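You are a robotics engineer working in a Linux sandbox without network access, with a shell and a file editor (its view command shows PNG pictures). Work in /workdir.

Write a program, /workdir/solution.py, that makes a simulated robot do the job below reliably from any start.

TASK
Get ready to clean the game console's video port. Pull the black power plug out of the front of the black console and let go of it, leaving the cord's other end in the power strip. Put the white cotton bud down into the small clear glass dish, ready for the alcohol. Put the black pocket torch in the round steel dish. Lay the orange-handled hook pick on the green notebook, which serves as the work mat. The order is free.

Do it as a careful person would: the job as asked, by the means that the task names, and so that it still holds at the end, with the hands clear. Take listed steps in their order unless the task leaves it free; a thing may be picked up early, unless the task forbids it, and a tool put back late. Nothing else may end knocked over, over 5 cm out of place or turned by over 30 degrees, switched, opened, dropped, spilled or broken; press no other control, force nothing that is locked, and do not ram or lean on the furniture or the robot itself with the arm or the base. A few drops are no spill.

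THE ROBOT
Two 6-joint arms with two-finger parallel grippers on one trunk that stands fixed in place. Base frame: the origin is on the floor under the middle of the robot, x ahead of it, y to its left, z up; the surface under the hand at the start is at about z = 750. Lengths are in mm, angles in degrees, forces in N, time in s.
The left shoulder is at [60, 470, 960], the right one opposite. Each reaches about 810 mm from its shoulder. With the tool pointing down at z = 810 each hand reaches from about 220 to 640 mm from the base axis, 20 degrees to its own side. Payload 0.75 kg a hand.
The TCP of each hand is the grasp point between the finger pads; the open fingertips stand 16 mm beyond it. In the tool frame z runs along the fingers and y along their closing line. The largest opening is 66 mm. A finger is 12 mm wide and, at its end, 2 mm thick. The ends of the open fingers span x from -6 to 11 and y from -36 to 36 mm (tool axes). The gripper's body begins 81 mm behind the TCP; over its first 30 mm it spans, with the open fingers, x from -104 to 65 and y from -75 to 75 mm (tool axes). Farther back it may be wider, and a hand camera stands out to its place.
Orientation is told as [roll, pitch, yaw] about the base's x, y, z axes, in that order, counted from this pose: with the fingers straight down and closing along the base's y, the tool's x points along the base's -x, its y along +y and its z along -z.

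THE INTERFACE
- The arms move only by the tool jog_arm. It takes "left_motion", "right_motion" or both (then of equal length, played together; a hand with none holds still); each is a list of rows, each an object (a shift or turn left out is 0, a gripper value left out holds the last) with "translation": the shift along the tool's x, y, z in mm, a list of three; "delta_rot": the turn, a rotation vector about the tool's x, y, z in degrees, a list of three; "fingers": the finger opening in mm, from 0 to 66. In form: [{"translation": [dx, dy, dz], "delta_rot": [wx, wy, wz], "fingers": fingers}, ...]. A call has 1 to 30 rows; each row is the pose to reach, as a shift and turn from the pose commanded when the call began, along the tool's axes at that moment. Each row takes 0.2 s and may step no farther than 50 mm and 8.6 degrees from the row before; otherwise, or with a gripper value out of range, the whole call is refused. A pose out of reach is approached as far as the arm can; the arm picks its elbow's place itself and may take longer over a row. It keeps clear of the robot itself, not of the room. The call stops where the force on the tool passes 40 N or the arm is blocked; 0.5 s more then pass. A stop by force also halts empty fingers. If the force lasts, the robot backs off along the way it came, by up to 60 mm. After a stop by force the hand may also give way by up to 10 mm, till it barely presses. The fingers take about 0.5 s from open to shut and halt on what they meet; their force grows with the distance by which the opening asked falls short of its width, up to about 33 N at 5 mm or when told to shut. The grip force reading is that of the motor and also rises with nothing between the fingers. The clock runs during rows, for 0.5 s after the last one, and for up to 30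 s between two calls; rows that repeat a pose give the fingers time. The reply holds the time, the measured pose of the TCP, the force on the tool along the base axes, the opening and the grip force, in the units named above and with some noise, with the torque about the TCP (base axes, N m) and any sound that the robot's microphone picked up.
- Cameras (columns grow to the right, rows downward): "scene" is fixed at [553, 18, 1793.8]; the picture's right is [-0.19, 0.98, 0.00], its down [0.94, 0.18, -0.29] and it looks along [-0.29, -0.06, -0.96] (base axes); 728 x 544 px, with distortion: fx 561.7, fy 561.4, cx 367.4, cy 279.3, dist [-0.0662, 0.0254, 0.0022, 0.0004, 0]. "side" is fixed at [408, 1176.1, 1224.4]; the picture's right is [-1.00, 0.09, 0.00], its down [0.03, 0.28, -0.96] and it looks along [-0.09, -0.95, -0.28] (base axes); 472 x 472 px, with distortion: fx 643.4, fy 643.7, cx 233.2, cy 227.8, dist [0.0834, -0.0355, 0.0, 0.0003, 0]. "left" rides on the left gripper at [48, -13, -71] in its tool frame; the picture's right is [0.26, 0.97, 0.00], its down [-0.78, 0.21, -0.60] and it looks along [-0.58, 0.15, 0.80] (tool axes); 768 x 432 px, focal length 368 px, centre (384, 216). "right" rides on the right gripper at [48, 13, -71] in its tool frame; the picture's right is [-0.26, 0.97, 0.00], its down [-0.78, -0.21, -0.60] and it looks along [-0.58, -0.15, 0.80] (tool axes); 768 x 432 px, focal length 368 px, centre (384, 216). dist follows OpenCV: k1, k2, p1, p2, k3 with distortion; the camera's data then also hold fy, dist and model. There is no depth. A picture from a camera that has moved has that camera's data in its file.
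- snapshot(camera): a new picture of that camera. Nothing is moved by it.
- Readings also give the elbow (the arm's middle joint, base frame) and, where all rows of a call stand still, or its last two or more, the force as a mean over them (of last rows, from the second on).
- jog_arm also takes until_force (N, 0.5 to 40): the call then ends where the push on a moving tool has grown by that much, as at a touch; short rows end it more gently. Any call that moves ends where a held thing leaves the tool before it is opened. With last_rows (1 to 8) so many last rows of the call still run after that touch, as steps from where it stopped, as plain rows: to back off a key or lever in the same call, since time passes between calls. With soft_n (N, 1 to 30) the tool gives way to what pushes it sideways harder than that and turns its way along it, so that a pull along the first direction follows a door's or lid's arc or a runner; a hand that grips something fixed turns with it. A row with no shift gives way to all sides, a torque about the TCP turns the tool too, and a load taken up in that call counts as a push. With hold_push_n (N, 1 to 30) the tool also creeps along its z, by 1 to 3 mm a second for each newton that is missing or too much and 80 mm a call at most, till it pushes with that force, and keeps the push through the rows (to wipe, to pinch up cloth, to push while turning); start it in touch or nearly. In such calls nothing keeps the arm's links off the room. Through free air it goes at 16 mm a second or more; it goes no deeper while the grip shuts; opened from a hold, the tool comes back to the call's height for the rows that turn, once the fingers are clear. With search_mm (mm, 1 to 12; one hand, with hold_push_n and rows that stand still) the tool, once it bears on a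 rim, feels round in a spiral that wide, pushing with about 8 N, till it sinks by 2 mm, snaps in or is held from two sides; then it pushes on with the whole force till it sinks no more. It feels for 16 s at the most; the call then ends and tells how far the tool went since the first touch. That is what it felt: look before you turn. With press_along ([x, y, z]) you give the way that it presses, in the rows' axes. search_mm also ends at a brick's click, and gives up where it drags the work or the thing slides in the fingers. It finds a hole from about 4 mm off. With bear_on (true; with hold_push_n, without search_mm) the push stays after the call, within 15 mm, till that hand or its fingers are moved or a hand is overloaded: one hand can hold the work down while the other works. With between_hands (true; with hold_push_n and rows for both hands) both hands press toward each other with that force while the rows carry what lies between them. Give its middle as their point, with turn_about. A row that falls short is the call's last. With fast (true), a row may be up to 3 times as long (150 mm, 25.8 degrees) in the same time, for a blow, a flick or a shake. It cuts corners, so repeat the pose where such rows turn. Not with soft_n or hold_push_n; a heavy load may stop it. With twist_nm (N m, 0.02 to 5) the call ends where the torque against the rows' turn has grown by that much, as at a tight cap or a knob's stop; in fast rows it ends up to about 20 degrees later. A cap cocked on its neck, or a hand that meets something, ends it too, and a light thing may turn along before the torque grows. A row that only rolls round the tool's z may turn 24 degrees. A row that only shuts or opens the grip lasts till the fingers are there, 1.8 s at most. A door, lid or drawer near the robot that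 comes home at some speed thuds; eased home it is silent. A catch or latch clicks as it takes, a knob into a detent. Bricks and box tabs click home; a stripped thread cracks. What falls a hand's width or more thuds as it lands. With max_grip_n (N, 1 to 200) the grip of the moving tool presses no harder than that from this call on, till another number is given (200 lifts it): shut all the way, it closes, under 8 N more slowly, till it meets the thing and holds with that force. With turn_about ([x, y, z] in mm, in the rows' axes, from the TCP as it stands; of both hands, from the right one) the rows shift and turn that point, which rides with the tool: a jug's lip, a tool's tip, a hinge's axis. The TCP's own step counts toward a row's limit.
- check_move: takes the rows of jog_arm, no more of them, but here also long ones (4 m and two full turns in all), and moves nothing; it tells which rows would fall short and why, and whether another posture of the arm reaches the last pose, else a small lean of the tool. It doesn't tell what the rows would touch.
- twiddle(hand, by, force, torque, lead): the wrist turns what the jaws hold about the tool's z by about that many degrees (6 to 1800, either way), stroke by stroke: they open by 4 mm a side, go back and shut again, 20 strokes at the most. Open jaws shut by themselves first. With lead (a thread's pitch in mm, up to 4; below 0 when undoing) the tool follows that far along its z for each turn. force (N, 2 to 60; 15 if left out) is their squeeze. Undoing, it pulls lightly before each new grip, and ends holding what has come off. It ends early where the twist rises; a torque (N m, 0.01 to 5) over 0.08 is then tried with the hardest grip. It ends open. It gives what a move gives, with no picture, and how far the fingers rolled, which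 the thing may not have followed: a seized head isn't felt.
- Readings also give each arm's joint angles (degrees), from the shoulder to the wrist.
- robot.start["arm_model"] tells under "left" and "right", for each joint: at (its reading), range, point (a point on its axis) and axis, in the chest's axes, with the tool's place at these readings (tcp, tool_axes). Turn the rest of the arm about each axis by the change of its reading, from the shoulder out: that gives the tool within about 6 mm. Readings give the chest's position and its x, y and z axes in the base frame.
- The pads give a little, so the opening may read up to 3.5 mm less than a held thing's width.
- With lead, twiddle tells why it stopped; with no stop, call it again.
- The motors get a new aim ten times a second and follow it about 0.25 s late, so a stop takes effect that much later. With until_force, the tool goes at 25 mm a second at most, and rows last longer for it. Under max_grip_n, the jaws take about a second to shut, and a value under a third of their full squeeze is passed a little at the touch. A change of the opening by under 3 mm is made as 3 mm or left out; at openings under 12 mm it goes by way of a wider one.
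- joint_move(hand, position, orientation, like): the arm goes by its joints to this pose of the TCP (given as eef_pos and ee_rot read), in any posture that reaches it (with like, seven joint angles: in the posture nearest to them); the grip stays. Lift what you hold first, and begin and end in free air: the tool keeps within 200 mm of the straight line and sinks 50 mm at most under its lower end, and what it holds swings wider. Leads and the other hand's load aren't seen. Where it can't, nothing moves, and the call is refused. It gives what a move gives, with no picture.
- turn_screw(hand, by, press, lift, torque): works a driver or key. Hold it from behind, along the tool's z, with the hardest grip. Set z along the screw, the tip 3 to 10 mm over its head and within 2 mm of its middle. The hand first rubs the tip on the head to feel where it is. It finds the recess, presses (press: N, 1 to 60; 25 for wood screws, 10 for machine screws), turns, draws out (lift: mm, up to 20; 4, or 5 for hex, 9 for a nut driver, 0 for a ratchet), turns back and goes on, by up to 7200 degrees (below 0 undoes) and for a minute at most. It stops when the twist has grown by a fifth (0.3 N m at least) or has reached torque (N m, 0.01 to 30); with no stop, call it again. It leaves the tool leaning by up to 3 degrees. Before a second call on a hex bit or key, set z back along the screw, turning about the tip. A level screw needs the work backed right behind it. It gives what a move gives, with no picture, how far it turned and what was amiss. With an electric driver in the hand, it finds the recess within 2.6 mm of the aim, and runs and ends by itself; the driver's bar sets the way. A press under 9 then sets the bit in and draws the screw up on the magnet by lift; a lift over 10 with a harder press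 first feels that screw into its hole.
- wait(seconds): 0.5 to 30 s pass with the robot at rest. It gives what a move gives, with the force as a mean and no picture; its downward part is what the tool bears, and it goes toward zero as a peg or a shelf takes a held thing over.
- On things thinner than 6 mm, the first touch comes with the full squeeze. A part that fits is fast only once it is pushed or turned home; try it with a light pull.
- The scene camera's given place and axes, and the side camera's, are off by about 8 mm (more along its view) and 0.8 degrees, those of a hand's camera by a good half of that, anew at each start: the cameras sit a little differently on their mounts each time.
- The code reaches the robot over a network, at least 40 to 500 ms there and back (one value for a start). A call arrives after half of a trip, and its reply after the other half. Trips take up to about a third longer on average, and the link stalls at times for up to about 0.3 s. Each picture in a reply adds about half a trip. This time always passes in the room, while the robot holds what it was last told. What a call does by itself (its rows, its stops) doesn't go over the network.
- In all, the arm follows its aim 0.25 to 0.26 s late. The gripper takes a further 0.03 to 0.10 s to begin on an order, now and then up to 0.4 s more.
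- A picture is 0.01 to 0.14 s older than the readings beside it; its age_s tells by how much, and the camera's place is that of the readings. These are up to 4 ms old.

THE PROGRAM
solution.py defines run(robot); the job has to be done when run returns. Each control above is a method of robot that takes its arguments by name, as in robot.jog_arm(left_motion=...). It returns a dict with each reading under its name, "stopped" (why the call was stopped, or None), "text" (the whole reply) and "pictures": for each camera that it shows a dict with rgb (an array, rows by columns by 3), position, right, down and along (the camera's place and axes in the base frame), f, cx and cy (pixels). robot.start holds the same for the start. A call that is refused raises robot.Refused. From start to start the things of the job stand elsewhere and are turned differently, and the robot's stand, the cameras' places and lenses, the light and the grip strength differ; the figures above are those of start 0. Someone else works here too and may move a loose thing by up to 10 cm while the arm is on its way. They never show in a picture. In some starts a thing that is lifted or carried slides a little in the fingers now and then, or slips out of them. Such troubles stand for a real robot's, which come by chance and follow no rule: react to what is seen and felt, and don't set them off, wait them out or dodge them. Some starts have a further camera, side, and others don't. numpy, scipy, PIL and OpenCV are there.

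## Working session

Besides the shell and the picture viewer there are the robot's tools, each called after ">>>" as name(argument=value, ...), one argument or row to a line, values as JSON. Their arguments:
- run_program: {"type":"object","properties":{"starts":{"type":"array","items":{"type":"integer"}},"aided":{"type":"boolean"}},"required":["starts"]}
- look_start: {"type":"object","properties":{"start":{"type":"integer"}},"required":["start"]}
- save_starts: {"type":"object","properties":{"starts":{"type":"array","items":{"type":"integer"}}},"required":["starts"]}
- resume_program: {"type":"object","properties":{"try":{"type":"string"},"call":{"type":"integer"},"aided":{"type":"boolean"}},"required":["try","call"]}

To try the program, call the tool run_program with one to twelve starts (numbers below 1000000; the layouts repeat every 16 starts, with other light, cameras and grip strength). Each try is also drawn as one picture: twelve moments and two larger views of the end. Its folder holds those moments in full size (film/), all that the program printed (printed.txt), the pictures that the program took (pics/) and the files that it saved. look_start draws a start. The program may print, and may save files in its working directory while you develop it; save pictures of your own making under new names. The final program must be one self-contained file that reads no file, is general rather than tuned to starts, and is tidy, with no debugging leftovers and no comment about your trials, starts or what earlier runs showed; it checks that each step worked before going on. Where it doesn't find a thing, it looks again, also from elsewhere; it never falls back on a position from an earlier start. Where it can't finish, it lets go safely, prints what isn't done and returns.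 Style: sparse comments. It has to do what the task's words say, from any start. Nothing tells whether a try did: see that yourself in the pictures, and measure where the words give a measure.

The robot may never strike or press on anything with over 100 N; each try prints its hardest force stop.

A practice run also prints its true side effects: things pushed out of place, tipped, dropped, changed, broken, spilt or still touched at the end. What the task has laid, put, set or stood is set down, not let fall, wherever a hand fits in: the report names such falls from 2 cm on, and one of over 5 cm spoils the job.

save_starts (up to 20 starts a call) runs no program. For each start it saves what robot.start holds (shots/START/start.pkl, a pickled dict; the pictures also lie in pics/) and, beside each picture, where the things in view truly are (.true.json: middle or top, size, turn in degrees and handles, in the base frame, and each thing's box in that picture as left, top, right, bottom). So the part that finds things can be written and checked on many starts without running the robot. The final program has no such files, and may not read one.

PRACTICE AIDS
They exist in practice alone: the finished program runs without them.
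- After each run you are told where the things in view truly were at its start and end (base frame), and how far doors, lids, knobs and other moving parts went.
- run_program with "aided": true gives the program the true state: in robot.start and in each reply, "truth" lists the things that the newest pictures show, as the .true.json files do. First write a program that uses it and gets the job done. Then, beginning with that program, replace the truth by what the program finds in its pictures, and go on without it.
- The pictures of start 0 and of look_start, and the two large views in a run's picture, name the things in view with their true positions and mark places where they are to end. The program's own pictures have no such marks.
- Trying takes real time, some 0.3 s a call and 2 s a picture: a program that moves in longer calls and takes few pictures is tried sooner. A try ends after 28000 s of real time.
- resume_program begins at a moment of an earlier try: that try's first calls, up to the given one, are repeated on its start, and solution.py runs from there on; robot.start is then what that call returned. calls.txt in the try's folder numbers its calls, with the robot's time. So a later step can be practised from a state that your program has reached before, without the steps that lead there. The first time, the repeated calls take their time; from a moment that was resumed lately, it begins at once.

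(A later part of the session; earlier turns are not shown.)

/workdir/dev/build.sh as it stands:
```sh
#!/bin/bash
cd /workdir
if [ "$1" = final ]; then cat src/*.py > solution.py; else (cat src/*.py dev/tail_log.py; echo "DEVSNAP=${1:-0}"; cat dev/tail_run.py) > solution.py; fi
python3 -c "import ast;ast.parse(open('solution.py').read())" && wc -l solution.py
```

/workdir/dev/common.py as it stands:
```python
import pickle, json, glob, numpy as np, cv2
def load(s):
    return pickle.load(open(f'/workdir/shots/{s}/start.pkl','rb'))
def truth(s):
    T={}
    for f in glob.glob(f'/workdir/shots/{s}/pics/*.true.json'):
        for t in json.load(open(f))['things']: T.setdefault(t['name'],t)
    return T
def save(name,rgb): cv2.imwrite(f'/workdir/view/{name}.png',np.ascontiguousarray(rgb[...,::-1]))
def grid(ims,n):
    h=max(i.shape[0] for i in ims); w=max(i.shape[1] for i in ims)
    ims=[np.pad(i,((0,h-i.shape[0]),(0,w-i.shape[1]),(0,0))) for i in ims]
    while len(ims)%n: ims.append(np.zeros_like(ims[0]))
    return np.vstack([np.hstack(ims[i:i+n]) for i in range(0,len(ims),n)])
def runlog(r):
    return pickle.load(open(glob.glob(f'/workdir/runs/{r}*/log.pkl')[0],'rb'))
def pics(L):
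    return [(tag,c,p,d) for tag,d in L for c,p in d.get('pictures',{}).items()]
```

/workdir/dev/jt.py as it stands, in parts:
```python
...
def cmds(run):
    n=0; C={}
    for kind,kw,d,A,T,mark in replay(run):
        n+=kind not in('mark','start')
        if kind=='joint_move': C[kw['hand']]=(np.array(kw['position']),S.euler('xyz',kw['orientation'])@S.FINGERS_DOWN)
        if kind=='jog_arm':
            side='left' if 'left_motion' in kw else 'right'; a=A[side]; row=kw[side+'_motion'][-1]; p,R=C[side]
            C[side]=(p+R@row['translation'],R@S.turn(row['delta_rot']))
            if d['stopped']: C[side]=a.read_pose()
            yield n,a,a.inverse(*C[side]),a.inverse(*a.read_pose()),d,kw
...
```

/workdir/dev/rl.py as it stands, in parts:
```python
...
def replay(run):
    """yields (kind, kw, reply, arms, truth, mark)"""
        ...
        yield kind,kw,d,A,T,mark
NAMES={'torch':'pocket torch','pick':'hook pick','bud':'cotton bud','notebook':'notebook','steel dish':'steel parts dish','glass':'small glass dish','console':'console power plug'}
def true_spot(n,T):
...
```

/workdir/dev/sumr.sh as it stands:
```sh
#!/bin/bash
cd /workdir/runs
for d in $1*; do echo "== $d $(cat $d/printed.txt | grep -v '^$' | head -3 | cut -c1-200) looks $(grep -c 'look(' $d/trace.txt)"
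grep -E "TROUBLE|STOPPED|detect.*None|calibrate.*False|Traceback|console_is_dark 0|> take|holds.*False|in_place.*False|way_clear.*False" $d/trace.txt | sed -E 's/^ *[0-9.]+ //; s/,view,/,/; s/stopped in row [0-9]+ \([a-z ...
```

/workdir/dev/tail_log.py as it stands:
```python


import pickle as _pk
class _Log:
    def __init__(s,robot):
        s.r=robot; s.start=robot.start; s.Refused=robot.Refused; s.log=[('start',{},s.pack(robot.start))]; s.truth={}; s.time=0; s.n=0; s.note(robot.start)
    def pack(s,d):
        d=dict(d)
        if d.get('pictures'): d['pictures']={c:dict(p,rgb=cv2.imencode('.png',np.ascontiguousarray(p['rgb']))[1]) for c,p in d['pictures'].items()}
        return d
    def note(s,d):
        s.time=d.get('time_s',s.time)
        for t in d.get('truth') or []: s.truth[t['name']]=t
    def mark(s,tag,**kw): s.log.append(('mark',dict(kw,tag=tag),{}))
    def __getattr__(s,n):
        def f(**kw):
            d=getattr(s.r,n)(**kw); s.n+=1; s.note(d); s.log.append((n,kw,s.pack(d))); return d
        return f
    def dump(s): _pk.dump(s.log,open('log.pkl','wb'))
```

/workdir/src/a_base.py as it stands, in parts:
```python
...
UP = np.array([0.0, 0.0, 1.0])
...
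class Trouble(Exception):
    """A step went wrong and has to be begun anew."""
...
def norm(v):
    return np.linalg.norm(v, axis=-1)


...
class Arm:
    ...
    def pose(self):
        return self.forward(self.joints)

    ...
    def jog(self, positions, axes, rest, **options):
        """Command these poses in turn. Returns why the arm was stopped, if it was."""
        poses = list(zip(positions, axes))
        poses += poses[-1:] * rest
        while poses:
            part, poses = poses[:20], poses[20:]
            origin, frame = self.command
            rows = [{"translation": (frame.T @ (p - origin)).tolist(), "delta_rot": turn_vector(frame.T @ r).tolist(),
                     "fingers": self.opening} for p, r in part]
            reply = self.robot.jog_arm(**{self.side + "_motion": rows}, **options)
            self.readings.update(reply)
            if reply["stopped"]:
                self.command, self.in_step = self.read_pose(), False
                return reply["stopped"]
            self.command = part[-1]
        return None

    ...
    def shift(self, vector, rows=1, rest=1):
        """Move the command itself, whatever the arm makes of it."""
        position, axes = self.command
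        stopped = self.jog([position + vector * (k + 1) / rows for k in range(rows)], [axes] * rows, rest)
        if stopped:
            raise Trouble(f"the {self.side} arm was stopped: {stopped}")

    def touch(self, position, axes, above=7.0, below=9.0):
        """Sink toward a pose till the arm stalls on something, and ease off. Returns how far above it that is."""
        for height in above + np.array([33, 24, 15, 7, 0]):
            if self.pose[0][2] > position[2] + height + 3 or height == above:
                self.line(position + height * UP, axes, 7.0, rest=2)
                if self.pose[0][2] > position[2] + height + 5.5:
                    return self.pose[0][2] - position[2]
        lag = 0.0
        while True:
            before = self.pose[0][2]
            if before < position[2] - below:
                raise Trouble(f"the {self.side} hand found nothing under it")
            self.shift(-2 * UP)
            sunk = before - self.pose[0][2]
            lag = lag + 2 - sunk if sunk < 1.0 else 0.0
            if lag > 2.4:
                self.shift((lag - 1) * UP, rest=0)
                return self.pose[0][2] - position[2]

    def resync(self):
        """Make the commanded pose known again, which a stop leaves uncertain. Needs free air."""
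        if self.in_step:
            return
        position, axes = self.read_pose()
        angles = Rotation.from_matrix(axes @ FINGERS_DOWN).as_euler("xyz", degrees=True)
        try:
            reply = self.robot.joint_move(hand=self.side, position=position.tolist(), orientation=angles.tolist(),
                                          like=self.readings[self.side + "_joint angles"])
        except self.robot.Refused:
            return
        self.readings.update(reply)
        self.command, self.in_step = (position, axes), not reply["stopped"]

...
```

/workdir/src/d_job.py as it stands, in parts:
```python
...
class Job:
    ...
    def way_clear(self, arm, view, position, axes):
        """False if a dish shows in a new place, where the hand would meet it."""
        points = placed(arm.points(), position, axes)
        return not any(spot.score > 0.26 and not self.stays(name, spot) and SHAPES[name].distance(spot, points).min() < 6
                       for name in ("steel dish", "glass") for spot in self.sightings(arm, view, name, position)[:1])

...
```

```bash
cd /workdir; for r in 010_start21 010_start24; do grep -E "touch\(" runs/$r/trace.txt | sed -E 's/^ *[0-9.]+ //' | awk 'NR%2==1' | cut -c1-110; done; cd dev; python3 - <<'E'
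from rl import *
n=0
for kind,kw,d,A,T,mark in replay('010_start21'):
    n+=kind not in('mark','start')
    if 531<=n<=541 and kind=='jog_arm': a=A['right']; print(n,a.pose[0],a.gap,d['right_wrist_force'],T['cotton bud']['centre'],T['cotton bud']['yaw'],T['cotton bud']['tilt'])
E
```

```text
c75 touch(right,[307.1, 5.8, 766.0],R(y44 t-0)) -> -6.0 pos [306.4, 5.1, 760.0] gap 19.8 F0
c118 touch(right,[305.1, 0.9, 760.0],R(y75 t-0)) -> 0.2 pos [306.5, 2.1, 760.2] gap 20.0 F1
c160 touch(right,[304.4, -2.4, 760.2],R(y74 t-0)) -> 0.0 pos [306.6, -1.8, 760.3] gap 20.3 F0
c203 touch(right,[304.2, -1.2, 760.3],R(y75 t-0)) -> 0.0 pos [303.7, -1.8, 760.3] gap 20.0 F1
c245 touch(right,[304.7, 0.9, 760.3],R(y75 t-0)) -> -0.1 pos [304.7, -0.2, 760.2] gap 20.3 F0
c304 touch(right,[305.0, -1.5, 760.1],R(y75 t-0)) -> 0.3 pos [305.3, 1.3, 760.4] gap 2.3 F15
c353 touch(right,[304.7, -2.3, 760.2],R(y75 t-0)) -> 0.1 pos [305.2, -1.1, 760.4] gap 1.6 F32
c395 touch(right,[305.6, 0.8, 760.3],R(y75 t-0)) -> 0.1 pos [304.9, -0.2, 760.4] gap 2.1 F12
c435 touch(right,[304.7, -2.5, 760.1],R(y75 t-0)) -> 0.0 pos [302.9, -3.2, 760.1] gap 1.0 F33
c479 touch(right,[305.9, 2.2, 760.3],R(y75 t-0)) -> -0.1 pos [306.5, 3.1, 760.1] gap 2.1 F12
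c521 touch(right,[304.5, -3.2, 760.2],R(y75 t-0)) -> 0.2 pos [303.4, -4.4, 760.3] gap 1.0 F32
c568 touch(right,[303.8, -2.3, 760.2],R(y75 t-0)) -> 0.1 pos [303.9, -3.3, 760.3] gap 20.5 F1
c613 touch(right,[303.5, -0.6, 760.3],R(y75 t-0)) -> -0.1 pos [304.5, 1.1, 760.2] gap 20.0 F0
c98 touch(right,[415.1, 2.3, 766.5],R(y-46 t-6)) -> -6.5 pos [415.8, 4.3, 760.1] gap 20.5 F1
c147 touch(right,[288.1, -0.9, 759.5],R(y76 t-0)) -> 1.2 pos [289.2, -2.2, 760.7] gap 21.3 F0
c190 touch(right,[285.5, -1.1, 760.7],R(y75 t-0)) -> 0.0 pos [285.4, -2.3, 760.8] gap 20.0 F0
c231 touch(right,[286.2, -2.7, 760.8],R(y75 t-0)) -> -0.0 pos [286.5, -3.4, 760.7] gap 20.2 F0
c272 touch(right,[287.1, -1.7, 760.7],R(y75 t-0)) -> 0.0 pos [287.5, 0.7, 760.8] gap 19.8 F0
c314 touch(right,[287.3, 0.9, 760.8],R(y75 t-0)) -> -0.0 pos [287.9, 2.0, 760.7] gap 20.0 F0
c356 touch(right,[285.9, -1.6, 760.7],R(y74 t-0)) -> 0.2 pos [287.2, 0.6, 760.9] gap 20.0 F0
c399 touch(right,[286.8, -0.2, 760.9],R(y75 t-0)) -> -0.3 pos [287.2, -0.3, 760.6] gap 20.0 F1
c441 touch(right,[287.0, -2.1, 760.6],R(y75 t-0)) -> 0.2 pos [286.3, -1.4, 760.8] gap 20.5 F0
c484 touch(right,[287.3, 0.9, 760.8],R(y75 t-0)) -> -0.1 pos [288.2, 1.5, 760.7] gap 20.0 F0
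c526 touch(right,[286.3, 0.4, 760.7],R(y75 t-0)) -> 0.1 pos [286.1, 1.6, 760.8] gap 20.0 F1
c568 touch(right,[287.2, -0.9, 760.8],R(y75 t-0)) -> -0.2 pos [287.6, 0.9, 760.6] gap 19.8 F0
c611 touch(right,[286.5, -1.7, 760.6],R(y75 t-0)) -> 0.4 pos [288.3, 0.3, 760.9] gap 20.7 F0
c653 touch(right,[285.7, -0.6, 760.9],R(y75 t-0)) -> -0.0 pos [287.6, 0.7, 760.9] gap 20.2 F0
532 [304.   -4.4 798. ] 20.0 [-9.7, -20.2, 1.3] [291.0, -22.0, 752.0] 74.0 180
533 [303.1  -0.7 792.7] 20.0 [0.6, -0.4, 4.9] [291.0, -22.0, 752.0] 74.0 180
534 [303.9  -2.1 781.7] 20.0 [-0.3, -0.4, 4.6] [291.0, -22.0, 752.0] 74.0 180
535 [303.2  -2.4 773.8] 20.0 [-1.1, -1.7, 3.8] [291.0, -22.0, 752.0] 74.0 180
536 [303.7  -2.6 766.3] 20.0 [3.4, 7.3, 3.7] [291.0, -22.0, 752.0] 74.0 180
537 [304.1  -2.9 765.5] 20.0 [2.9, 7.5, 3.7] [291.0, -22.0, 752.0] 74.0 180
538 [304.2  -2.9 764.8] 20.0 [1.3, 1.8, 4.3] [291.0, -22.0, 752.0] 74.0 180
539 [304.2  -3.1 764.3] 20.0 [-4.9, -8.0, 2.8] [291.0, -22.0, 752.0] 74.0 180
540 [303.4  -4.  764.6] 0.0 [-7.6, -15.0, -0.2] [291.0, -22.0, 752.0] 74.0 180
541 [303.3  -4.2 764.5] 6.0 [-3.7, -5.4, -1.8] [291.0, -22.0, 752.0] 74.0 180
```

```bash
cd /workdir/dev; cat > stall.py <<'E'
from rl import *
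for run in sys.argv[1].split(','):
  n=0; z={}; seq=[]; out=[]
  for kind,kw,d,A,T,mark in replay(run):
    n+=kind not in('mark','start')
    if kind!='jog_arm': continue
    side='left' if 'left_motion' in kw else 'right'; rows=kw[side+'_motion']; now=A[side].pose[0][2]
    if len(rows)==2 and abs(np.linalg.norm(rows[0]['translation'])-2)<1e-3: seq.append('%.1f'%(z[side]-now))
    elif seq: out.append(' '.join(seq[-6:])); seq=[]
    z[side]=now
  print(run,' | '.join(out))
E
python3 stall.py 009_start18,009_start19,009_start20,009_start21,009_start22,009_start23,010_start21
```

```text
009_start18 2.9 0.5 2.1 1.2 0.0 -0.0 | 2.1 2.4 1.9 0.2 0.1 | 2.1 1.5 2.6 1.2 0.4 0.0 | 1.7 2.1 2.5 0.8 -0.0 | 2.2 2.7 2.0 1.6 0.0 0.0 | 1.5 1.4 2.9 1.5 0.5 0.0 | 1.7 1.9 1.6 2.5 0.6 0.0 | 4.2 3.2 0.4 0.0
009_start19 2.1 2.1 1.2 1.6 -0.0 0.1 | 1.7 2.8 1.2 1.3 0.0 0.1 | 1.9 1.9 0.7 3.6 0.0 0.0 | 2.9 1.5 2.4 0.0 0.0 | 2.4 0.1 1.4 1.5 0.0 0.0 | 1.7 1.6 0.8 3.0 0.6 0.4 | 1.5 2.2 2.0 3.0 0.8 0.0 | 0.6 1.3 2.0 1.1 0.0 -0.0
009_start20 2.8 1.4 0.3 -0.0 | 2.4 1.8 2.1 1.7 0.2 -0.0 | 3.3 -0.1 0.2 | 0.5 3.7 1.4 1.4 0.6 0.0 | 1.7 2.3 1.8 0.5 0.1 | 0.4 3.1 0.3 0.1
009_start21 1.0 1.5 2.3 1.4 0.8 0.0 | 1.9 2.5 2.1 -0.0 0.0 | 1.8 -0.1 0.6 | 0.7 0.8 | 1.7 1.7 1.7 1.6 -0.0 -0.2 | 3.4 1.2 -0.0 0.1 | 1.6 1.8 0.9 1.4 -0.0 0.0
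009_start22 1.8 2.7 1.9 1.6 0.0 -0.0 | 1.9 2.2 2.2 0.1 0.1 | 1.6 1.7 0.1 3.9 0.3 -0.2 | 2.3 1.1 3.0 2.1 0.4 -0.0 | 1.4 1.9 1.7 4.2 -0.0 -0.0 | 1.6 1.1 1.6 2.2 0.0 0.0
009_start23 2.1 2.3 0.4 -0.2 | 2.5 1.7 2.0 1.5 0.1 0.1 | 1.3 2.1 0.6 0.1 | 2.1 1.8 3.2 0.9 -0.0 | 1.9 0.9 3.5 2.0 -0.0 0.1 | 1.0 2.7 0.7 0.1
010_start21 1.5 3.3 2.4 1.2 0.0 0.1 | 2.2 1.6 0.7 1.6 0.0 -0.0 | 1.9 1.6 3.3 0.7 0.4 | 4.1 2.5 1.3 1.6 0.2 0.0 | 2.0 1.6 1.9 0.1 0.5 | 2.1 1.8 2.4 2.4 -0.0 0.0 | 2.4 2.4 2.0 1.6 -0.0 0.0 | 1.2 3.2 1.5 2.0 -0.0 0.2 | 1.0 2.5 1.6 0.3 0.0 | 2.6 3.1 1.5 0.0 -0.0 | 1.1 2.3 0.1 2.6 0.3 0.0 | 2.1 2.6 1.3 2.5 0.0 0.0 | 1.0 1.6 2.8 2.4 -0.0 0.1 | 2.4 2.5 0.8 1.3 0.0 0.1 | 1.2 3.5 3.4 1.1 -0.1 0.1 | 1.2 3.1 2.5 0.2 -0.0 | 3.1 2.0 2.8 0.3 0.3 | 2.1 1.5 1.0 1.8 0.1 0.0 | 1.7 1.6 2.0 1.8 0.3 0.0 | 1.9 2.1 2.1 0.0 0.0 | 1.9 1.7 1.5 2.2 0.0 0.0 | 0.8 0.8 | 2.7 1.4 2.3 0.6 0.0 | 3.7 1.3 2.1 2.1 0.0 0.0 | 1.2 2.1 0.3 1.5 0.0 0.0 | 1.2 2.9 1.9 2.5 0.1 -0.0
```

```bash
cd /workdir; python3 - <<'E'
def sub(f,a,b):
    s=open(f).read(); assert s.count(a)==1,(f,a,s.count(a)); open(f,'w').write(s.replace(a,b))
def cut(f,a,b,new=''):
    s=open(f).read(); i=s.index(a); j=s.index(b,i); open(f,'w').write(s[:i]+new+s[j:])
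A,B,C,D=['src/%s.py'%n for n in('a_base','b_see','c_plan','d_job')]
cut(A,'        lag = 0.0\n','    def resync(','''        heights = [self.pose[0][2] - position[2]]
        while len(heights) < 3 or heights[-3] - heights[-1] > 0.7:
            if heights[-1] < -below:
                raise Trouble(f"the {self.side} hand found nothing under it")
            self.shift(-2 * UP)
            heights.append(self.pose[0][2] - position[2])
        self.shift(2.5 * UP, rest=0)
        return heights[-1]

''')
sub(D,'spot.score > 0.26 and','spot.score > 0.3 and')
E
dev/build.sh 0
```

```text
1490 solution.py
```

>>> run_program(
  starts=[24,25,26,27,28,29,30,31],
  aided=true,
)

```text
start 24: the program ran to its end; ended at 510 s after 259 calls; force stops 1, the hardest at 40 N; side effects: none; picture: runs/011_start24/film.png
truly, at the start (base frame, mm): console power plug middle [657.0, -198.0, 779.0], turned -90.0 degrees; cotton bud middle [408.0, 14.0, 752.0], turned -46.0 degrees; small glass dish middle [473.0, -194.0, 767.0], turned 61.0 degrees; pocket torch middle [481.0, -320.0, 760.0], turned -91.0 degrees; steel parts dish middle [352.0, -347.0, 771.0], turned 14.0 degrees; hook pick middle [388.0, -90.0, 758.0], turned 4.0 degrees; notebook middle [341.0, 225.0, 756.0], turned 15.0 degrees; torch button middle [480.0, -335.0, 770.0], slid to -0.0 (shut 0.0, open 2.0); bottle cap middle [685.0, -422.0, 937.0], turned -102.0 degrees; wooden toothpick middle [515.0, -352.0, 753.0], turned 13.0 degrees; alcohol bottle middle [685.0, -422.0, 846.0], turned -102.0 degrees; console power cord middle [692.0, -254.0, 763.0]; console video plug middle [565.0, -3.0, 755.0], turned -140.0 degrees; console power button middle [722.0, -184.0, 807.0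], slid to -0.0 (shut 0.0, open 2.0); power strip switch middle [772.0, -325.0, 783.0], turned to 12.0 degrees (shut -12.0, open 12.0)
truly, at the end (base frame, mm): console power plug middle [643.0, -193.0, 760.0], turned -76.0 degrees; cotton bud middle [483.0, -202.0, 779.0], turned -51.0 degrees; small glass dish middle [473.0, -194.0, 767.0], turned 61.0 degrees; pocket torch middle [357.0, -344.0, 774.0], turned -90.0 degrees; steel parts dish middle [352.0, -347.0, 771.0], turned 14.0 degrees; hook pick middle [335.0, 224.0, 771.0], turned 100.0 degrees; notebook middle [335.0, 224.0, 756.0], turned 15.0 degrees; torch button middle [357.0, -358.0, 784.0], slid to -0.0 (shut 0.0, open 2.0); number four button middle [532.0, 407.0, 779.0], slid to -0.0 (shut 0.0, open 2.0); game controller middle [530.0, 435.0, 764.0], turned -90.0 degrees; right stick dome middle [557.0, 391.0, 778.0], turned to 0.0 degrees (shut 0.0, open 20.0); wooden toothpick middle [516.0, -353.0, 751.0], turned 13.0 degrees; bottle cap middle [685.0, -422.0, 937.0], turned -102.0 degrees; alcohol bottle middle [685.0, -422.0, 846.0], turned -102.0 degrees
truly, parts that move: torch button slides from 0 (shut) to 2 (open) mm: -0 at the start, -0 to -0 on the way, -0 at the end; console power button slides from 0 (shut) to 2 (open) mm: -0 at the start, -0 to -0 on the way, -0 at the end; power strip switch turns from -12 (shut) to 12 (open) degrees: 12 at the start, 12 to 12 on the way, 12 at the end; number four button slides from 0 (shut) to 2 (open) mm: -0 at the start, -0 to -0 on the way, -0 at the end; number three button slides from 0 (shut) to 2 (open) mm: -0 at the start, -0 to -0 on the way, -0 at the end; right thumb stick turns from 0 (shut) to 20 (open) degrees: 0 at the start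, 0 to 0 on the way, 0 at the end; number two button slides from 0 (shut) to 2 (open) mm: -0 at the start, -0 to -0 on the way, -0 at the end; right stick dome turns from 0 (shut) to 20 (open) degrees: 0 at the start, 0 to 0 on the way, 0 at the end

start 25: the program ran to its end; ended at 479 s after 263 calls; force stops 2, the hardest at 40 N; side effects: none; picture: runs/011_start25/film.png
truly, at the start (base frame, mm): console power plug middle [607.0, -98.0, 779.0], turned -90.0 degrees; cotton bud middle [420.0, 79.0, 752.0], turned -74.0 degrees; small glass dish middle [404.0, -83.0, 767.0], turned 71.0 degrees; pocket torch middle [431.0, -220.0, 760.0], turned -91.0 degrees; steel parts dish middle [269.0, -202.0, 771.0], turned 94.0 degrees; hook pick middle [240.0, 15.0, 758.0], turned -90.0 degrees; notebook middle [304.0, 298.0, 756.0], turned 164.0 degrees; torch button middle [430.0, -235.0, 770.0], slid to -0.0 (shut 0.0, open 2.0); console video plug middle [515.0, 97.0, 755.0], turned -140.0 degrees; wooden toothpick middle [465.0, -253.0, 753.0], turned 13.0 degrees; bottle cap middle [635.0, -322.0, 937.0], turned -102.0 degrees; video lead middle [612.0, 251.0, 754.0]
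truly, at the end (base frame, mm): console power plug middle [593.0, -92.0, 760.0], turned -77.0 degrees; cotton bud middle [400.0, -95.0, 780.0], turned 91.0 degrees; small glass dish middle [404.0, -82.0, 767.0], turned 71.0 degrees; pocket torch middle [267.0, -206.0, 774.0], turned -71.0 degrees; steel parts dish middle [269.0, -202.0, 771.0], turned 94.0 degrees; hook pick middle [306.0, 301.0, 771.0], turned -110.0 degrees; notebook middle [305.0, 298.0, 756.0], turned 164.0 degrees; number two button middle [482.0, 544.0, 779.0], slid to -0.0 (shut 0.0, open 2.0); number three button middle [482.0, 525.0, 779.0], slid to -0.0 (shut 0.0, open 2.0); number one button middle [482.0, 563.0, 779.0], slid to -0.0 (shut 0.0, open 2.0); number four button middle [482.0, 506.0, 779.0], slid to -0.0 (shut 0.0, open 2.0); left thumb stick middle [507.0, 579.0, 791.0], turned to 0.0 degrees (shut 0.0, open 20.0); right thumb stick middle [507.0, 491.0, 791.0], turned to 0.0 degrees (shut 0.0, open 20.0); link button middle [506.0, 535.0, 779.0], slid to -0.0 (shut 0.0, open 2.0); game controller middle [480.0, 535.0, 764.0], turned -90.0 degrees; left stick dome middle [507.0, 579.0, 778.0], turned to -0.0 degrees (shut 0.0, open 20.0)
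truly, parts that move: torch button slides from 0 (shut) to 2 (open) mm: -0 at the start, -0 to -0 on the way, -0 at the end; number two button slides from 0 (shut) to 2 (open) mm: -0 at the start, -0 to -0 on the way, -0 at the end; number three button slides from 0 (shut) to 2 (open) mm: -0 at the start, -0 to -0 on the way, -0 at the end; number one button slides from 0 (shut) to 2 (open) mm: -0 at the start, -0 to -0 on the way, -0 at the end; number four button slides from 0 (shut) to 2 (open) mm: -0 at the start, -0 to -0 on the way, -0 at the end; left thumb stick turns from 0 (shut) to 20 (open) degrees: 0 at the start, 0 to 0 on the way, 0 at the end; right thumb stick turns from 0 (shut) to 20 (open) degrees: 0 at the start, 0 to 0 on the way, 0 at the end; link button slides from 0 (shut) to 2 (open) mm: -0 at the start, -0 to -0 on the way, -0 at the end

start 26: the program ran to its end; ended at 573 s after 291 calls; force stops 0; side effects: none; picture: runs/011_start26/film.png
truly, at the start (base frame, mm): console power plug middle [657.0, -148.0, 779.0], turned -90.0 degrees; cotton bud middle [443.0, 53.0, 752.0], turned 95.0 degrees; small glass dish middle [534.0, -211.0, 767.0], turned 12.0 degrees; pocket torch middle [481.0, -270.0, 760.0], turned -91.0 degrees; steel parts dish middle [329.0, -322.0, 771.0], turned -56.0 degrees; hook pick middle [445.0, -88.0, 758.0], turned -130.0 degrees; notebook middle [306.0, 118.0, 756.0], turned 180.0 degrees; torch button middle [480.0, -285.0, 770.0], slid to -0.0 (shut 0.0, open 2.0); bottle cap middle [685.0, -372.0, 937.0], turned -102.0 degrees; wooden toothpick middle [515.0, -302.0, 753.0], turned 13.0 degrees; alcohol bottle middle [685.0, -372.0, 846.0], turned -102.0 degrees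; console video plug middle [565.0, 47.0, 755.0], turned -140.0 degrees; console power cord middle [692.0, -204.0, 763.0]
truly, at the end (base frame, mm): console power plug middle [643.0, -141.0, 760.0], turned -76.0 degrees; cotton bud middle [529.0, -200.0, 779.0], turned 101.0 degrees; small glass dish middle [534.0, -211.0, 767.0], turned 12.0 degrees; pocket torch middle [331.0, -319.0, 774.0], turned -90.0 degrees; steel parts dish middle [330.0, -322.0, 771.0], turned -56.0 degrees; hook pick middle [306.0, 120.0, 771.0], turned -100.0 degrees; notebook middle [306.0, 118.0, 756.0], turned 180.0 degrees; number three button middle [532.0, 476.0, 779.0], slid to -0.0 (shut 0.0, open 2.0); left thumb stick middle [557.0, 529.0, 791.0], turned to 0.0 degrees (shut 0.0, open 20.0); number four button middle [532.0, 457.0, 779.0], slid to -0.0 (shut 0.0, open 2.0); left stick dome middle [557.0, 529.0, 778.0], turned to 0.0 degrees (shut 0.0, open 20.0); game controller middle [530.0, 485.0, 764.0], turned -90.0 degrees; link button middle [556.0, 485.0, 779.0], slid to -0.0 (shut 0.0, open 2.0); right thumb stick middle [557.0, 441.0, 791.0], turned to 0.0 degrees (shut 0.0, open 20.0); right stick dome middle [557.0, 441.0, 778.0], turned to 0.0 degrees (shut 0.0, open 20.0); bottle cap middle [685.0, -372.0, 937.0], turned -102.0 degrees
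truly, parts that move: torch button slides from 0 (shut) to 2 (open) mm: -0 at the start, -0 to -0 on the way, -0 at the end; number three button slides from 0 (shut) to 2 (open) mm: -0 at the start, -0 to -0 on the way, -0 at the end; left thumb stick turns from 0 (shut) to 20 (open) degrees: 0 at the start, 0 to 0 on the way, 0 at the end; number four button slides from 0 (shut) to 2 (open) mm: -0 at the start, -0 to -0 on the way, -0 at the end; left stick dome turns from 0 (shut) to 20 (open) degrees: 0 at the start, 0 to 0 on the way, 0 at the end; link button slides from 0 (shut) to 2 (open) mm: -0 at the start, -0 to -0 on the way, -0 at the end; right thumb stick turns from 0 (shut) to 20 (open) degrees: 0 at the start, 0 to 0 on the way, 0 at the end; right stick dome turns from 0 (shut) to 20 (open) degrees: 0 at the start, 0 to 0 on the way, 0 at the end

start 27: the program ran to its end; ended at 740 s after 399 calls; force stops 0; side effects: usb lead was pushed out of place; picture: runs/011_start27/film.png
truly, at the start (base frame, mm): console power plug middle [607.0, -248.0, 779.0], turned -90.0 degrees; cotton bud middle [436.0, -72.0, 752.0], turned -142.0 degrees; small glass dish middle [343.0, -267.0, 767.0], turned -109.0 degrees; pocket torch middle [431.0, -370.0, 760.0], turned -91.0 degrees; steel parts dish middle [297.0, -427.0, 771.0], turned -172.0 degrees; hook pick middle [261.0, -123.0, 758.0], turned 167.0 degrees; notebook middle [334.0, 147.0, 756.0], turned -90.0 degrees; bottle cap middle [635.0, -472.0, 937.0], turned -102.0 degrees; torch button middle [430.0, -385.0, 770.0], slid to -0.0 (shut 0.0, open 2.0); console video plug middle [515.0, -53.0, 755.0], turned -140.0 degrees; wooden toothpick middle [465.0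, -403.0, 753.0], turned 13.0 degrees; alcohol bottle middle [635.0, -472.0, 846.0], turned -102.0 degrees; video lead middle [612.0, 101.0, 754.0]; console power cord middle [642.0, -304.0, 763.0]; console power button middle [672.0, -234.0, 807.0], slid to -0.0 (shut 0.0, open 2.0)
truly, at the end (base frame, mm): console power plug middle [590.0, -243.0, 760.0], turned -74.0 degrees; cotton bud middle [288.0, -228.0, 779.0], turned 158.0 degrees; small glass dish middle [299.0, -234.0, 767.0], turned -110.0 degrees; pocket torch middle [299.0, -421.0, 774.0], turned -91.0 degrees; steel parts dish middle [297.0, -427.0, 771.0], turned -172.0 degrees; hook pick middle [333.0, 147.0, 771.0], turned 79.0 degrees; notebook middle [335.0, 147.0, 756.0], turned -89.0 degrees; left thumb stick middle [507.0, 429.0, 791.0], turned to 0.0 degrees (shut 0.0, open 20.0); bottle cap middle [635.0, -472.0, 937.0], turned -102.0 degrees; left stick dome middle [507.0, 429.0, 778.0], turned to -0.0 degrees (shut 0.0, open 20.0); link button middle [506.0, 385.0, 779.0], slid to -0.0 (shut 0.0, open 2.0); game controller middle [480.0, 385.0, 764.0], turned -90.0 degrees; right thumb stick middle [507.0, 341.0, 791.0], turned to 0.0 degrees (shut 0.0, open 20.0); right stick dome middle [507.0, 341.0, 778.0], turned to -0.0 degrees (shut 0.0, open 20.0); alcohol bottle middle [635.0, -472.0, 846.0], turned -102.0 degrees; usb charging lead middle [508.0, 237.0, 757.0]
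truly, parts that move: torch button slides from 0 (shut) to 2 (open) mm: -0 at the start, -0 to -0 on the way, -0 at the end; console power button slides from 0 (shut) to 2 (open) mm: -0 at the start, -0 to -0 on the way, -0 at the end; left thumb stick turns from 0 (shut) to 20 (open) degrees: 0 at the start, 0 to 0 on the way, 0 at the end; left stick dome turns from 0 (shut) to 20 (open) degrees: -0 at the start, -0 to -0 on the way, -0 at the end; link button slides from 0 (shut) to 2 (open) mm: -0 at the start, -0 to -0 on the way, -0 at the end; right thumb stick turns from 0 (shut) to 20 (open) degrees: 0 at the start, 0 to 0 on the way, 0 at the end; right stick dome turns from 0 (shut) to 20 (open) degrees: -0 at the start, -0 to -0 on the way, -0 at the end; number four button slides from 0 (shut) to 2 (open) mm: -0 at the start, -0 to -0 on the way, -0 at the end

start 28: the program ran to its end; ended at 628 s after 328 calls; force stops 0; side effects: none; picture: runs/011_start28/film.png
truly, at the start (base frame, mm): console power plug middle [607.0, -198.0, 779.0], turned -90.0 degrees; cotton bud middle [399.0, -42.0, 752.0], turned -148.0 degrees; small glass dish middle [422.0, -188.0, 767.0], turned 46.0 degrees; pocket torch middle [431.0, -320.0, 760.0], turned -91.0 degrees; steel parts dish middle [324.0, -443.0, 771.0], turned -3.0 degrees; hook pick middle [254.0, -110.0, 758.0], turned 47.0 degrees; notebook middle [303.0, 201.0, 756.0], turned 9.0 degrees; torch button middle [430.0, -335.0, 770.0], slid to -0.0 (shut 0.0, open 2.0); wooden toothpick middle [465.0, -352.0, 753.0], turned 13.0 degrees; console video plug middle [515.0, -3.0, 755.0], turned -140.0 degrees; bottle cap middle [635.0, -422.0, 937.0], turned -102.0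 degrees; alcohol bottle middle [635.0, -422.0, 846.0], turned -102.0 degrees; console power cord middle [642.0, -254.0, 763.0]; console power button middle [672.0, -184.0, 807.0], slid to -0.0 (shut 0.0, open 2.0); video lead middle [612.0, 152.0, 754.0]; power strip switch middle [722.0, -325.0, 783.0], turned to 12.0 degrees (shut -12.0, open 12.0)
truly, at the end (base frame, mm): console power plug middle [593.0, -199.0, 760.0], turned -78.0 degrees; cotton bud middle [414.0, -179.0, 780.0], turned 140.0 degrees; small glass dish middle [422.0, -188.0, 767.0], turned 46.0 degrees; pocket torch middle [325.0, -440.0, 774.0], turned -110.0 degrees; steel parts dish middle [324.0, -443.0, 771.0], turned -3.0 degrees; hook pick middle [298.0, 201.0, 771.0], turned 70.0 degrees; notebook middle [303.0, 201.0, 756.0], turned 9.0 degrees; torch button middle [320.0, -454.0, 784.0], slid to -0.0 (shut 0.0, open 2.0); number one button middle [482.0, 464.0, 779.0], slid to -0.0 (shut 0.0, open 2.0); left thumb stick middle [507.0, 479.0, 791.0], turned to 0.0 degrees (shut 0.0, open 20.0); number two button middle [482.0, 445.0, 779.0], slid to -0.0 (shut 0.0, open 2.0); number three button middle [482.0, 426.0, 779.0], slid to -0.0 (shut 0.0, open 2.0); number four button middle [482.0, 407.0, 779.0], slid to -0.0 (shut 0.0, open 2.0); link button middle [506.0, 435.0, 779.0], slid to -0.0 (shut 0.0, open 2.0); game controller middle [480.0, 435.0, 764.0], turned -90.0 degrees; right thumb stick middle [507.0, 391.0, 791.0], turned to 0.0 degrees (shut 0.0, open 20.0)
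truly, parts that move: torch button slides from 0 (shut) to 2 (open) mm: -0 at the start, -0 to -0 on the way, -0 at the end; console power button slides from 0 (shut) to 2 (open) mm: -0 at the start, -0 to -0 on the way, -0 at the end; power strip switch turns from -12 (shut) to 12 (open) degrees: 12 at the start, 12 to 12 on the way, 12 at the end; left thumb stick turns from 0 (shut) to 20 (open) degrees: 0 at the start, 0 to 0 on the way, 0 at the end; number one button slides from 0 (shut) to 2 (open) mm: -0 at the start, -0 to -0 on the way, -0 at the end; number two button slides from 0 (shut) to 2 (open) mm: -0 at the start, -0 to -0 on the way, -0 at the end; number three button slides from 0 (shut) to 2 (open) mm: -0 at the start, -0 to -0 on the way, -0 at the end; number four button slides from 0 (shut) to 2 (open) mm: -0 at the start, -0 to -0 on the way, -0 at the end

start 29: the program ran to its end; ended at 2932 s after 1714 calls; force stops 0; side effects: none; picture: runs/011_start29/film.png
truly, at the start (base frame, mm): console power plug middle [657.0, -148.0, 779.0], turned -90.0 degrees; cotton bud middle [407.0, -134.0, 752.0], turned 86.0 degrees; small glass dish middle [514.0, -124.0, 767.0], turned -159.0 degrees; pocket torch middle [481.0, -270.0, 760.0], turned -91.0 degrees; steel parts dish middle [368.0, -329.0, 771.0], turned 87.0 degrees; hook pick middle [362.0, 5.0, 758.0], turned -24.0 degrees; notebook middle [354.0, 210.0, 756.0], turned -83.0 degrees; console video plug middle [565.0, 47.0, 755.0], turned -140.0 degrees; bottle cap middle [685.0, -372.0, 937.0], turned -102.0 degrees; torch button middle [480.0, -285.0, 770.0], slid to -0.0 (shut 0.0, open 2.0); wooden toothpick middle [515.0, -303.0, 753.0],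 turned 13.0 degrees; alcohol bottle middle [685.0, -372.0, 846.0], turned -102.0 degrees; video lead middle [662.0, 201.0, 754.0]
truly, at the end (base frame, mm): console power plug middle [657.0, -148.0, 779.0], turned -90.0 degrees; cotton bud middle [407.0, -134.0, 752.0], turned 86.0 degrees; small glass dish middle [514.0, -124.0, 767.0], turned -159.0 degrees; pocket torch middle [481.0, -270.0, 760.0], turned -91.0 degrees; steel parts dish middle [368.0, -329.0, 771.0], turned 87.0 degrees; hook pick middle [353.0, 215.0, 771.0], turned 10.0 degrees; notebook middle [354.0, 214.0, 756.0], turned -83.0 degrees; number one button middle [532.0, 513.0, 779.0], slid to -0.0 (shut 0.0, open 2.0); number two button middle [532.0, 494.0, 779.0], slid to -0.0 (shut 0.0, open 2.0); number three button middle [532.0, 475.0, 779.0], slid to -0.0 (shut 0.0, open 2.0); left thumb stick middle [557.0, 529.0, 791.0], turned to 0.0 degrees (shut 0.0, open 20.0); number four button middle [532.0, 456.0, 779.0], slid to -0.0 (shut 0.0, open 2.0); left stick dome middle [557.0, 529.0, 778.0], turned to -0.0 degrees (shut 0.0, open 20.0); game controller middle [530.0, 485.0, 764.0], turned -90.0 degrees; link button middle [556.0, 485.0, 779.0], slid to -0.0 (shut 0.0, open 2.0); right thumb stick middle [557.0, 441.0, 791.0], turned to 0.0 degrees (shut 0.0, open 20.0)
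truly, parts that move: torch button slides from 0 (shut) to 2 (open) mm: -0 at the start, -0 to -0 on the way, -0 at the end; console power button slides from 0 (shut) to 2 (open) mm: -0 at the start, -0 to -0 on the way, -0 at the end; number one button slides from 0 (shut) to 2 (open) mm: -0 at the start, -0 to -0 on the way, -0 at the end; number two button slides from 0 (shut) to 2 (open) mm: -0 at the start, -0 to -0 on the way, -0 at the end; number three button slides from 0 (shut) to 2 (open) mm: -0 at the start, -0 to -0 on the way, -0 at the end; left thumb stick turns from 0 (shut) to 20 (open) degrees: 0 at the start, 0 to 0 on the way, 0 at the end; number four button slides from 0 (shut) to 2 (open) mm: -0 at the start, -0 to -0 on the way, -0 at the end; left stick dome turns from 0 (shut) to 20 (open) degrees: -0 at the start, -0 to -0 on the way, -0 at the end
Not done: the torch is not in the steel dish (the right hand found nothing under it).
Not done: the plug is not pulled (the fingers did not shut on the plug).
Not done: the bud is not in the glass (the right hand found nothing under it).

start 30: the program ran to its end; ended at 444 s after 244 calls; force stops 2, the hardest at 52 N; side effects: none; picture: runs/011_start30/film.png
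truly, at the start (base frame, mm): console power plug middle [607.0, -98.0, 779.0], turned -90.0 degrees; cotton bud middle [349.0, 60.0, 752.0], turned -109.0 degrees; small glass dish middle [490.0, -59.0, 767.0], turned -76.0 degrees; pocket torch middle [431.0, -220.0, 760.0], turned -91.0 degrees; steel parts dish middle [285.0, -336.0, 771.0], turned 77.0 degrees; hook pick middle [274.0, 20.0, 758.0], turned -57.0 degrees; notebook middle [313.0, 237.0, 756.0], turned 175.0 degrees; console video plug middle [515.0, 97.0, 755.0], turned -140.0 degrees; torch button middle [430.0, -235.0, 770.0], slid to -0.0 (shut 0.0, open 2.0); bottle cap middle [635.0, -322.0, 937.0], turned -102.0 degrees; wooden toothpick middle [465.0, -253.0, 753.0], turned 13.0 degrees; alcohol bottle middle [635.0, -322.0, 846.0], turned -102.0 degrees; video lead middle [612.0, 251.0, 754.0]; console power button middle [672.0, -84.0, 807.0], slid to -0.0 (shut 0.0, open 2.0); console power cord middle [642.0, -154.0, 763.0]; disc lid middle [746.0, 53.0, 809.0], turned to -0.0 degrees (shut 0.0, open 100.0)
truly, at the end (base frame, mm): console power plug middle [586.0, -99.0, 760.0], turned -71.0 degrees; cotton bud middle [491.0, -70.0, 779.0], turned -70.0 degrees; small glass dish middle [489.0, -57.0, 767.0], turned -76.0 degrees; pocket torch middle [284.0, -330.0, 774.0], turned -90.0 degrees; steel parts dish middle [285.0, -336.0, 771.0], turned 77.0 degrees; hook pick middle [312.0, 239.0, 771.0], turned -99.0 degrees; notebook middle [312.0, 237.0, 756.0], turned 175.0 degrees; left thumb stick middle [507.0, 579.0, 791.0], turned to 0.0 degrees (shut 0.0, open 20.0); right thumb stick middle [507.0, 491.0, 791.0], turned to 0.0 degrees (shut 0.0, open 20.0); game controller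 middle [480.0, 535.0, 764.0], turned -90.0 degrees; flowered mug middle [509.0, -770.0, 802.0], turned -132.0 degrees; bottle cap middle [635.0, -322.0, 937.0], turned -102.0 degrees; small usb plug middle [576.0, 448.0, 754.0], turned 175.0 degrees; wooden toothpick middle [468.0, -252.0, 751.0], turned 13.0 degrees; alcohol bottle middle [635.0, -322.0, 846.0], turned -102.0 degrees; tester switch middle [670.0, -607.0, 780.0], slid to 0.0 (shut 0.0, open 12.0)
truly, parts that move: torch button slides from 0 (shut) to 2 (open) mm: -0 at the start, -0 to -0 on the way, -0 at the end; console power button slides from 0 (shut) to 2 (open) mm: -0 at the start, -0 to -0 on the way, -0 at the end; disc lid turns from 0 (shut) to 100 (open) degrees: -0 at the start, -0 to -0 on the way, -0 at the end; number two button slides from 0 (shut) to 2 (open) mm: -0 at the start, -0 to -0 on the way, -0 at the end; number three button slides from 0 (shut) to 2 (open) mm: -0 at the start, -0 to -0 on the way, -0 at the end; number one button slides from 0 (shut) to 2 (open) mm: -0 at the start, -0 to -0 on the way, -0 at the end; number four button slides from 0 (shut) to 2 (open) mm: -0 at the start, -0 to -0 on the way, -0 at the end; left thumb stick turns from 0 (shut) to 20 (open) degrees: 0 at the start, 0 to 0 on the way, 0 at the end

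start 31: the program ran to its end; ended at 468 s after 244 calls; force stops 0; side effects: none; picture: runs/011_start31/film.png
truly, at the start (base frame, mm): console power plug middle [657.0, -98.0, 779.0], turned -90.0 degrees; cotton bud middle [473.0, 40.0, 752.0], turned 170.0 degrees; small glass dish middle [375.0, -77.0, 767.0], turned -118.0 degrees; pocket torch middle [481.0, -220.0, 760.0], turned -91.0 degrees; steel parts dish middle [329.0, -323.0, 771.0], turned -56.0 degrees; hook pick middle [309.0, -74.0, 758.0], turned 91.0 degrees; notebook middle [333.0, 165.0, 756.0], turned 2.0 degrees; bottle cap middle [685.0, -322.0, 937.0], turned -102.0 degrees; torch button middle [480.0, -235.0, 770.0], slid to -0.0 (shut 0.0, open 2.0); wooden toothpick middle [515.0, -252.0, 753.0], turned 13.0 degrees; alcohol bottle middle [685.0, -322.0, 846.0], turned -102.0 degrees; console video plug middle [565.0, 97.0, 755.0], turned -140.0 degrees; console power cord middle [692.0, -154.0, 763.0]; power strip switch middle [772.0, -225.0, 783.0], turned to 12.0 degrees (shut -12.0, open 12.0); blue case lid middle [745.0, -456.0, 763.0], turned to -0.0 degrees (shut 0.0, open 178.0); console power button middle [722.0, -84.0, 807.0], slid to -0.0 (shut 0.0, open 2.0)
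truly, at the end (base frame, mm): console power plug middle [657.0, -98.0, 779.0], turned -90.0 degrees; cotton bud middle [386.0, -82.0, 779.0], turned -30.0 degrees; small glass dish middle [375.0, -77.0, 767.0], turned -118.0 degrees; pocket torch middle [330.0, -320.0, 774.0], turned -90.0 degrees; steel parts dish middle [329.0, -323.0, 771.0], turned -56.0 degrees; hook pick middle [334.0, 165.0, 771.0], turned 90.0 degrees; notebook middle [333.0, 165.0, 756.0], turned 3.0 degrees; number two button middle [532.0, 545.0, 779.0], slid to -0.0 (shut 0.0, open 2.0); number three button middle [532.0, 526.0, 779.0], slid to -0.0 (shut 0.0, open 2.0); number one button middle [532.0, 564.0, 779.0], slid to -0.0 (shut 0.0, open 2.0); torch button middle [330.0, -335.0, 784.0], slid to -0.0 (shut 0.0, open 2.0); number four button middle [532.0, 507.0, 779.0], slid to -0.0 (shut 0.0, open 2.0); left thumb stick middle [557.0, 579.0, 791.0], turned to 0.0 degrees (shut 0.0, open 20.0); right thumb stick middle [557.0, 491.0, 791.0], turned to 0.0 degrees (shut 0.0, open 20.0); game controller middle [530.0, 535.0, 764.0], turned -90.0 degrees; link button middle [556.0, 535.0, 779.0], slid to -0.0 (shut 0.0, open 2.0)
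truly, parts that move: torch button slides from 0 (shut) to 2 (open) mm: -0 at the start, -0 to -0 on the way, -0 at the end; power strip switch turns from -12 (shut) to 12 (open) degrees: 12 at the start, 12 to 12 on the way, 12 at the end; blue case lid turns from 0 (shut) to 178 (open) degrees: -0 at the start, -0 to -0 on the way, -0 at the end; console power button slides from 0 (shut) to 2 (open) mm: -0 at the start, -0 to -0 on the way, -0 at the end; number two button slides from 0 (shut) to 2 (open) mm: -0 at the start, -0 to -0 on the way, -0 at the end; number three button slides from 0 (shut) to 2 (open) mm: -0 at the start, -0 to -0 on the way, -0 at the end; number one button slides from 0 (shut) to 2 (open) mm: -0 at the start, -0 to -0 on the way, -0 at the end; number four button slides from 0 (shut) to 2 (open) mm: -0 at the start, -0 to -0 on the way, -0 at the end
Not done: the plug is not pulled (the plug is out of reach).
```

```bash
cd /workdir; dev/sumr.sh 011 14 | cut -c1-900; grep -h "calibrate(" runs/009*/trace.txt runs/011*/trace.txt | sed -E 's/^ *[0-9.]+ //' | awk '{printf "%s\n",$0}' | tail -18
```

```text
== 011_start24  looks 31
c59 T(torch);c115 STOPPED right the force on the tool passed its limit at 40 N  pos [639, -199, 783] gap 20;c135 T(pick);c181 T(bud);c188 way_clear(right,[418, -2, 762],R(y-46 t-6)) -> False ;c202 way_clear(right,[418, -2, 762],R(y-46 t-6)) -> False ;
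== 011_start25  looks 35
c59 T(torch);c60 STOPPED left the force on the tool passed its limit at 40 N  pos [436, 101, 863] gap 66;c60 look(right,torch,Spot(440,-219|270 s16),R(y90 t-0),..) TROUBLE the left arm was stopped: the force on the ;c60 take(torch) TROUBLE the left arm was stopped: the force on the tool passed its limit at 40 N ;c61 T(torch);c119 STOPPED right the force on the tool passed its limit at 40 N  pos [601, -96, 782] gap 20;c140 T(pick);c183 T(bud);c189 in_place(left,bud) -> False ;c204 in_place(left,bud) -> False ;
== 011_start26  looks 33
c59 T(torch);c128 T(pick);c173 T(bud);c179 way_clear(left,[444, 68, 766],R(y95 t-6)) -> False ;c227 T(bud);
== 011_start27  looks 62
c76 T(torch);c144 T(pick);c191 T(bud);c197 in_place(left,bud) -> False ;c205 way_clear(left,[575, 402, 766],R(y96 t-0)) -> False ;c238 T(bud);c256 in_place(right,bud) -> False ;c268 in_place(right,bud) -> False ;c282 STOPPED right the held thing left the tool pos [373, -192, 926] gap 0;c282 look(right,glass,Spot(336,-267|0 s08),R(y-70 t-0),..) TROUBLE the right arm was stopped: the held thing l;c282 deliver(right) TROUBLE the right arm was stopped: the held thing left the tool;c282 holds(right) -> False ;c283 T(bud);c302 in_place(right,bud) -> False ;
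== 011_start28  looks 46
c58 detect(right,bud,[392, -25, 752]) -> None ;c60 detect(right,bud,[268, -72, 752]) -> None ;c65 detect(right,bud,[624, -546, 752]) -> None ;c70 detect(right,bud,[398, -90, 750]) -> None ;c72 detect(right,bud,[268, -90, 750]) -> None ;c74 detect(right,bud,[398, -220, 750]) -> None ;c83 T(torch);c147 T(pick);c190 T(bud);c207 take(bud) TROUBLE the fingers did not shut on the bud;c211 T(bud);c235 STOPPED right the held thing left the tool pos [391, -52, 822] gap 0;c235 take(bud) TROUBLE the right arm was stopped: the held thing left the tool;c235 holds(right) -> False ;
== 011_start29 Not done: the torch is not in the steel dish (the right hand found nothing under it).
Not done: the plug is not pulled (the fingers did not shut on the plug).
Not done: the bud is not in the glass (the right hand found nothing under it). looks 245
c61 T(torch);c80 touch(right,[483, -268, 766],R(y-91 t-0)) TROUBLE the right hand found nothing under it;c80 take(torch) TROUBLE the right hand found nothing under it;c84 T(torch);c110 touch(right,[479, -268, 766],R(y90 t-0)) TROUBLE the right hand found nothing under it;c110 take(torch) TROUBLE the right hand found nothing under it;c114 T(torch);c142 touch(right,[483, -268, 766],R(y-91 t-0)) TROUBLE the right hand found nothing under it;c142 take(torch) TROUBLE the right hand found nothing under it;c146 T(torch);c174 touch(right,[483, -268, 766],R(y-91 t-0)) TROUBLE the right hand found nothing under it;c174 take(torch) TROUBLE the right hand found nothing under it;c178 T(torch);c205 touch(right,[483, -269, 766],R(y-91 t-0)) TROUBLE the right hand found nothing under it;
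== 011_start30  looks 28
c62 T(torch);c100 STOPPED right the force on the tool passed its limit at 52 N  pos [284, -325, 781] gap 20;c117 STOPPED right the force on the tool passed its limit at 40 N  pos [597, -98, 788] gap 20;c131 T(pick);c176 T(bud);
== 011_start31 Not done: the plug is not pulled (the plug is out of reach). looks 34
c58 T(torch);c104 unplug() TROUBLE the plug is out of reach;c104 unplug() TROUBLE the plug is out of reach;c104 unplug() TROUBLE the plug is out of reach;c104 unplug() TROUBLE the plug is out of reach;c104 unplug() TROUBLE the plug is out of reach;c104 unplug() TROUBLE the plug is out of reach;c104 unplug() TROUBLE the plug is out of reach;c104 unplug() TROUBLE the plug is out of reach;c104 unplug() TROUBLE the plug is out of reach;c104 T(pick);c160 T(bud);c166 way_clear(left,[454, 43, 764],R(y170 t-6)) -> False ;c183 way_clear(left,[454, 43, 764],R(y171 t-6)) -> False ;
c22 calibrate(left,..) -> True [ 0.8  0.2 -0.2 -1.7  2.1  0.7  2.1  1.9 -3.3  0.4  0.9 -0.4]
c39 calibrate(right,..) -> True [ 2.7 -0.3  0.  -6.4 -0.4  2.3 -0.6 -4.1  2.  -0.2 -0.4  0.1]
c21 calibrate(left,..) -> True [-1.4 -0.2  0.1  3.2  1.3 -1.9  1.5 -0.5 -1.2  0.5  0.2 -0.4]
c38 calibrate(right,..) -> True [-1.   0.3  0.3  2.4  1.1 -1.5  7.9 -3.5 -5.1 -0.2 -0.2  0. ]
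c21 calibrate(left,..) -> True [  0.8   0.2  -0.2  -1.9   1.5   2.2 -12.1  -2.3   0.4   0.7   0.4  -0.4]
c38 calibrate(right,..) -> True [ 1.9  0.4 -0.3 -4.6 -2.9 -3.3 -9.2 -0.5 12.   0.1  0.5  0.1]
c21 calibrate(left,..) -> True [ 0.1 -0.1 -0.2 -0.2 -0.2  2.1 -3.8  3.5  3.6  0.1  0.4 -0.4]
c38 calibrate(right,..) -> True [ 0.6 -0.2  0.3 -1.3  1.8  2.7 -2.9 -4.9  1.9  0.5  0.4 -0.1]
c22 calibrate(left,..) -> True [ 0.7 -0.3  0.4 -1.6 -0.7  3.9 -6.3  1.2  0.8  0.3 -0.  -0.4]
c39 calibrate(right,..) -> True [ 1.7 -0.1  0.3 -3.9  1.3 -1.1 -7.1  1.1  1.7 -0.5  0.5 -0. ]
c22 calibrate(left,..) -> True [-1.   0.4  0.   2.4 -2.4  3.6 -5.4 -4.5 -0.7  0.4  0.2 -0.3]
c39 calibrate(right,..) -> True [ 0.1  0.4 -0.3 -0.3 -1.9  0.1 -1.3 -0.6 -2.3 -0.2  0.3  0.2]
c21 calibrate(left,..) -> True [ 0.1  0.3 -0.2 -0.4 -2.7  1.4  0.9 -0.3 -5.9  0.   0.6 -0. ]
c38 calibrate(right,..) -> True [ 0.6  1.4  0.5 -1.4 -2.5 -1.1 -9.  -0.2  5.7 -0.3  0.6  0.5]
c21 calibrate(left,..) -> True [ 0.3  0.8  0.1 -0.8 -1.7 -0.8 -2.8  8.3 -2.8  0.2  0.5 -0.4]
c38 calibrate(right,..) -> True [-0.3 -0.4  0.   0.6  0.2  2.9  2.4 -1.6  0.6  0.4 -0.2  0.2]
c21 calibrate(left,..) -> True [ 0.9  0.1 -0.3 -2.1  0.4  2.5 -3.4 -4.9 -4.4  0.4  0.9 -0.1]
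c38 calibrate(right,..) -> True [ 0.2  0.6 -0.3 -0.4 -1.8  1.2 -3.2 -3.9 -2.2 -0.   0.7  0.5]
```

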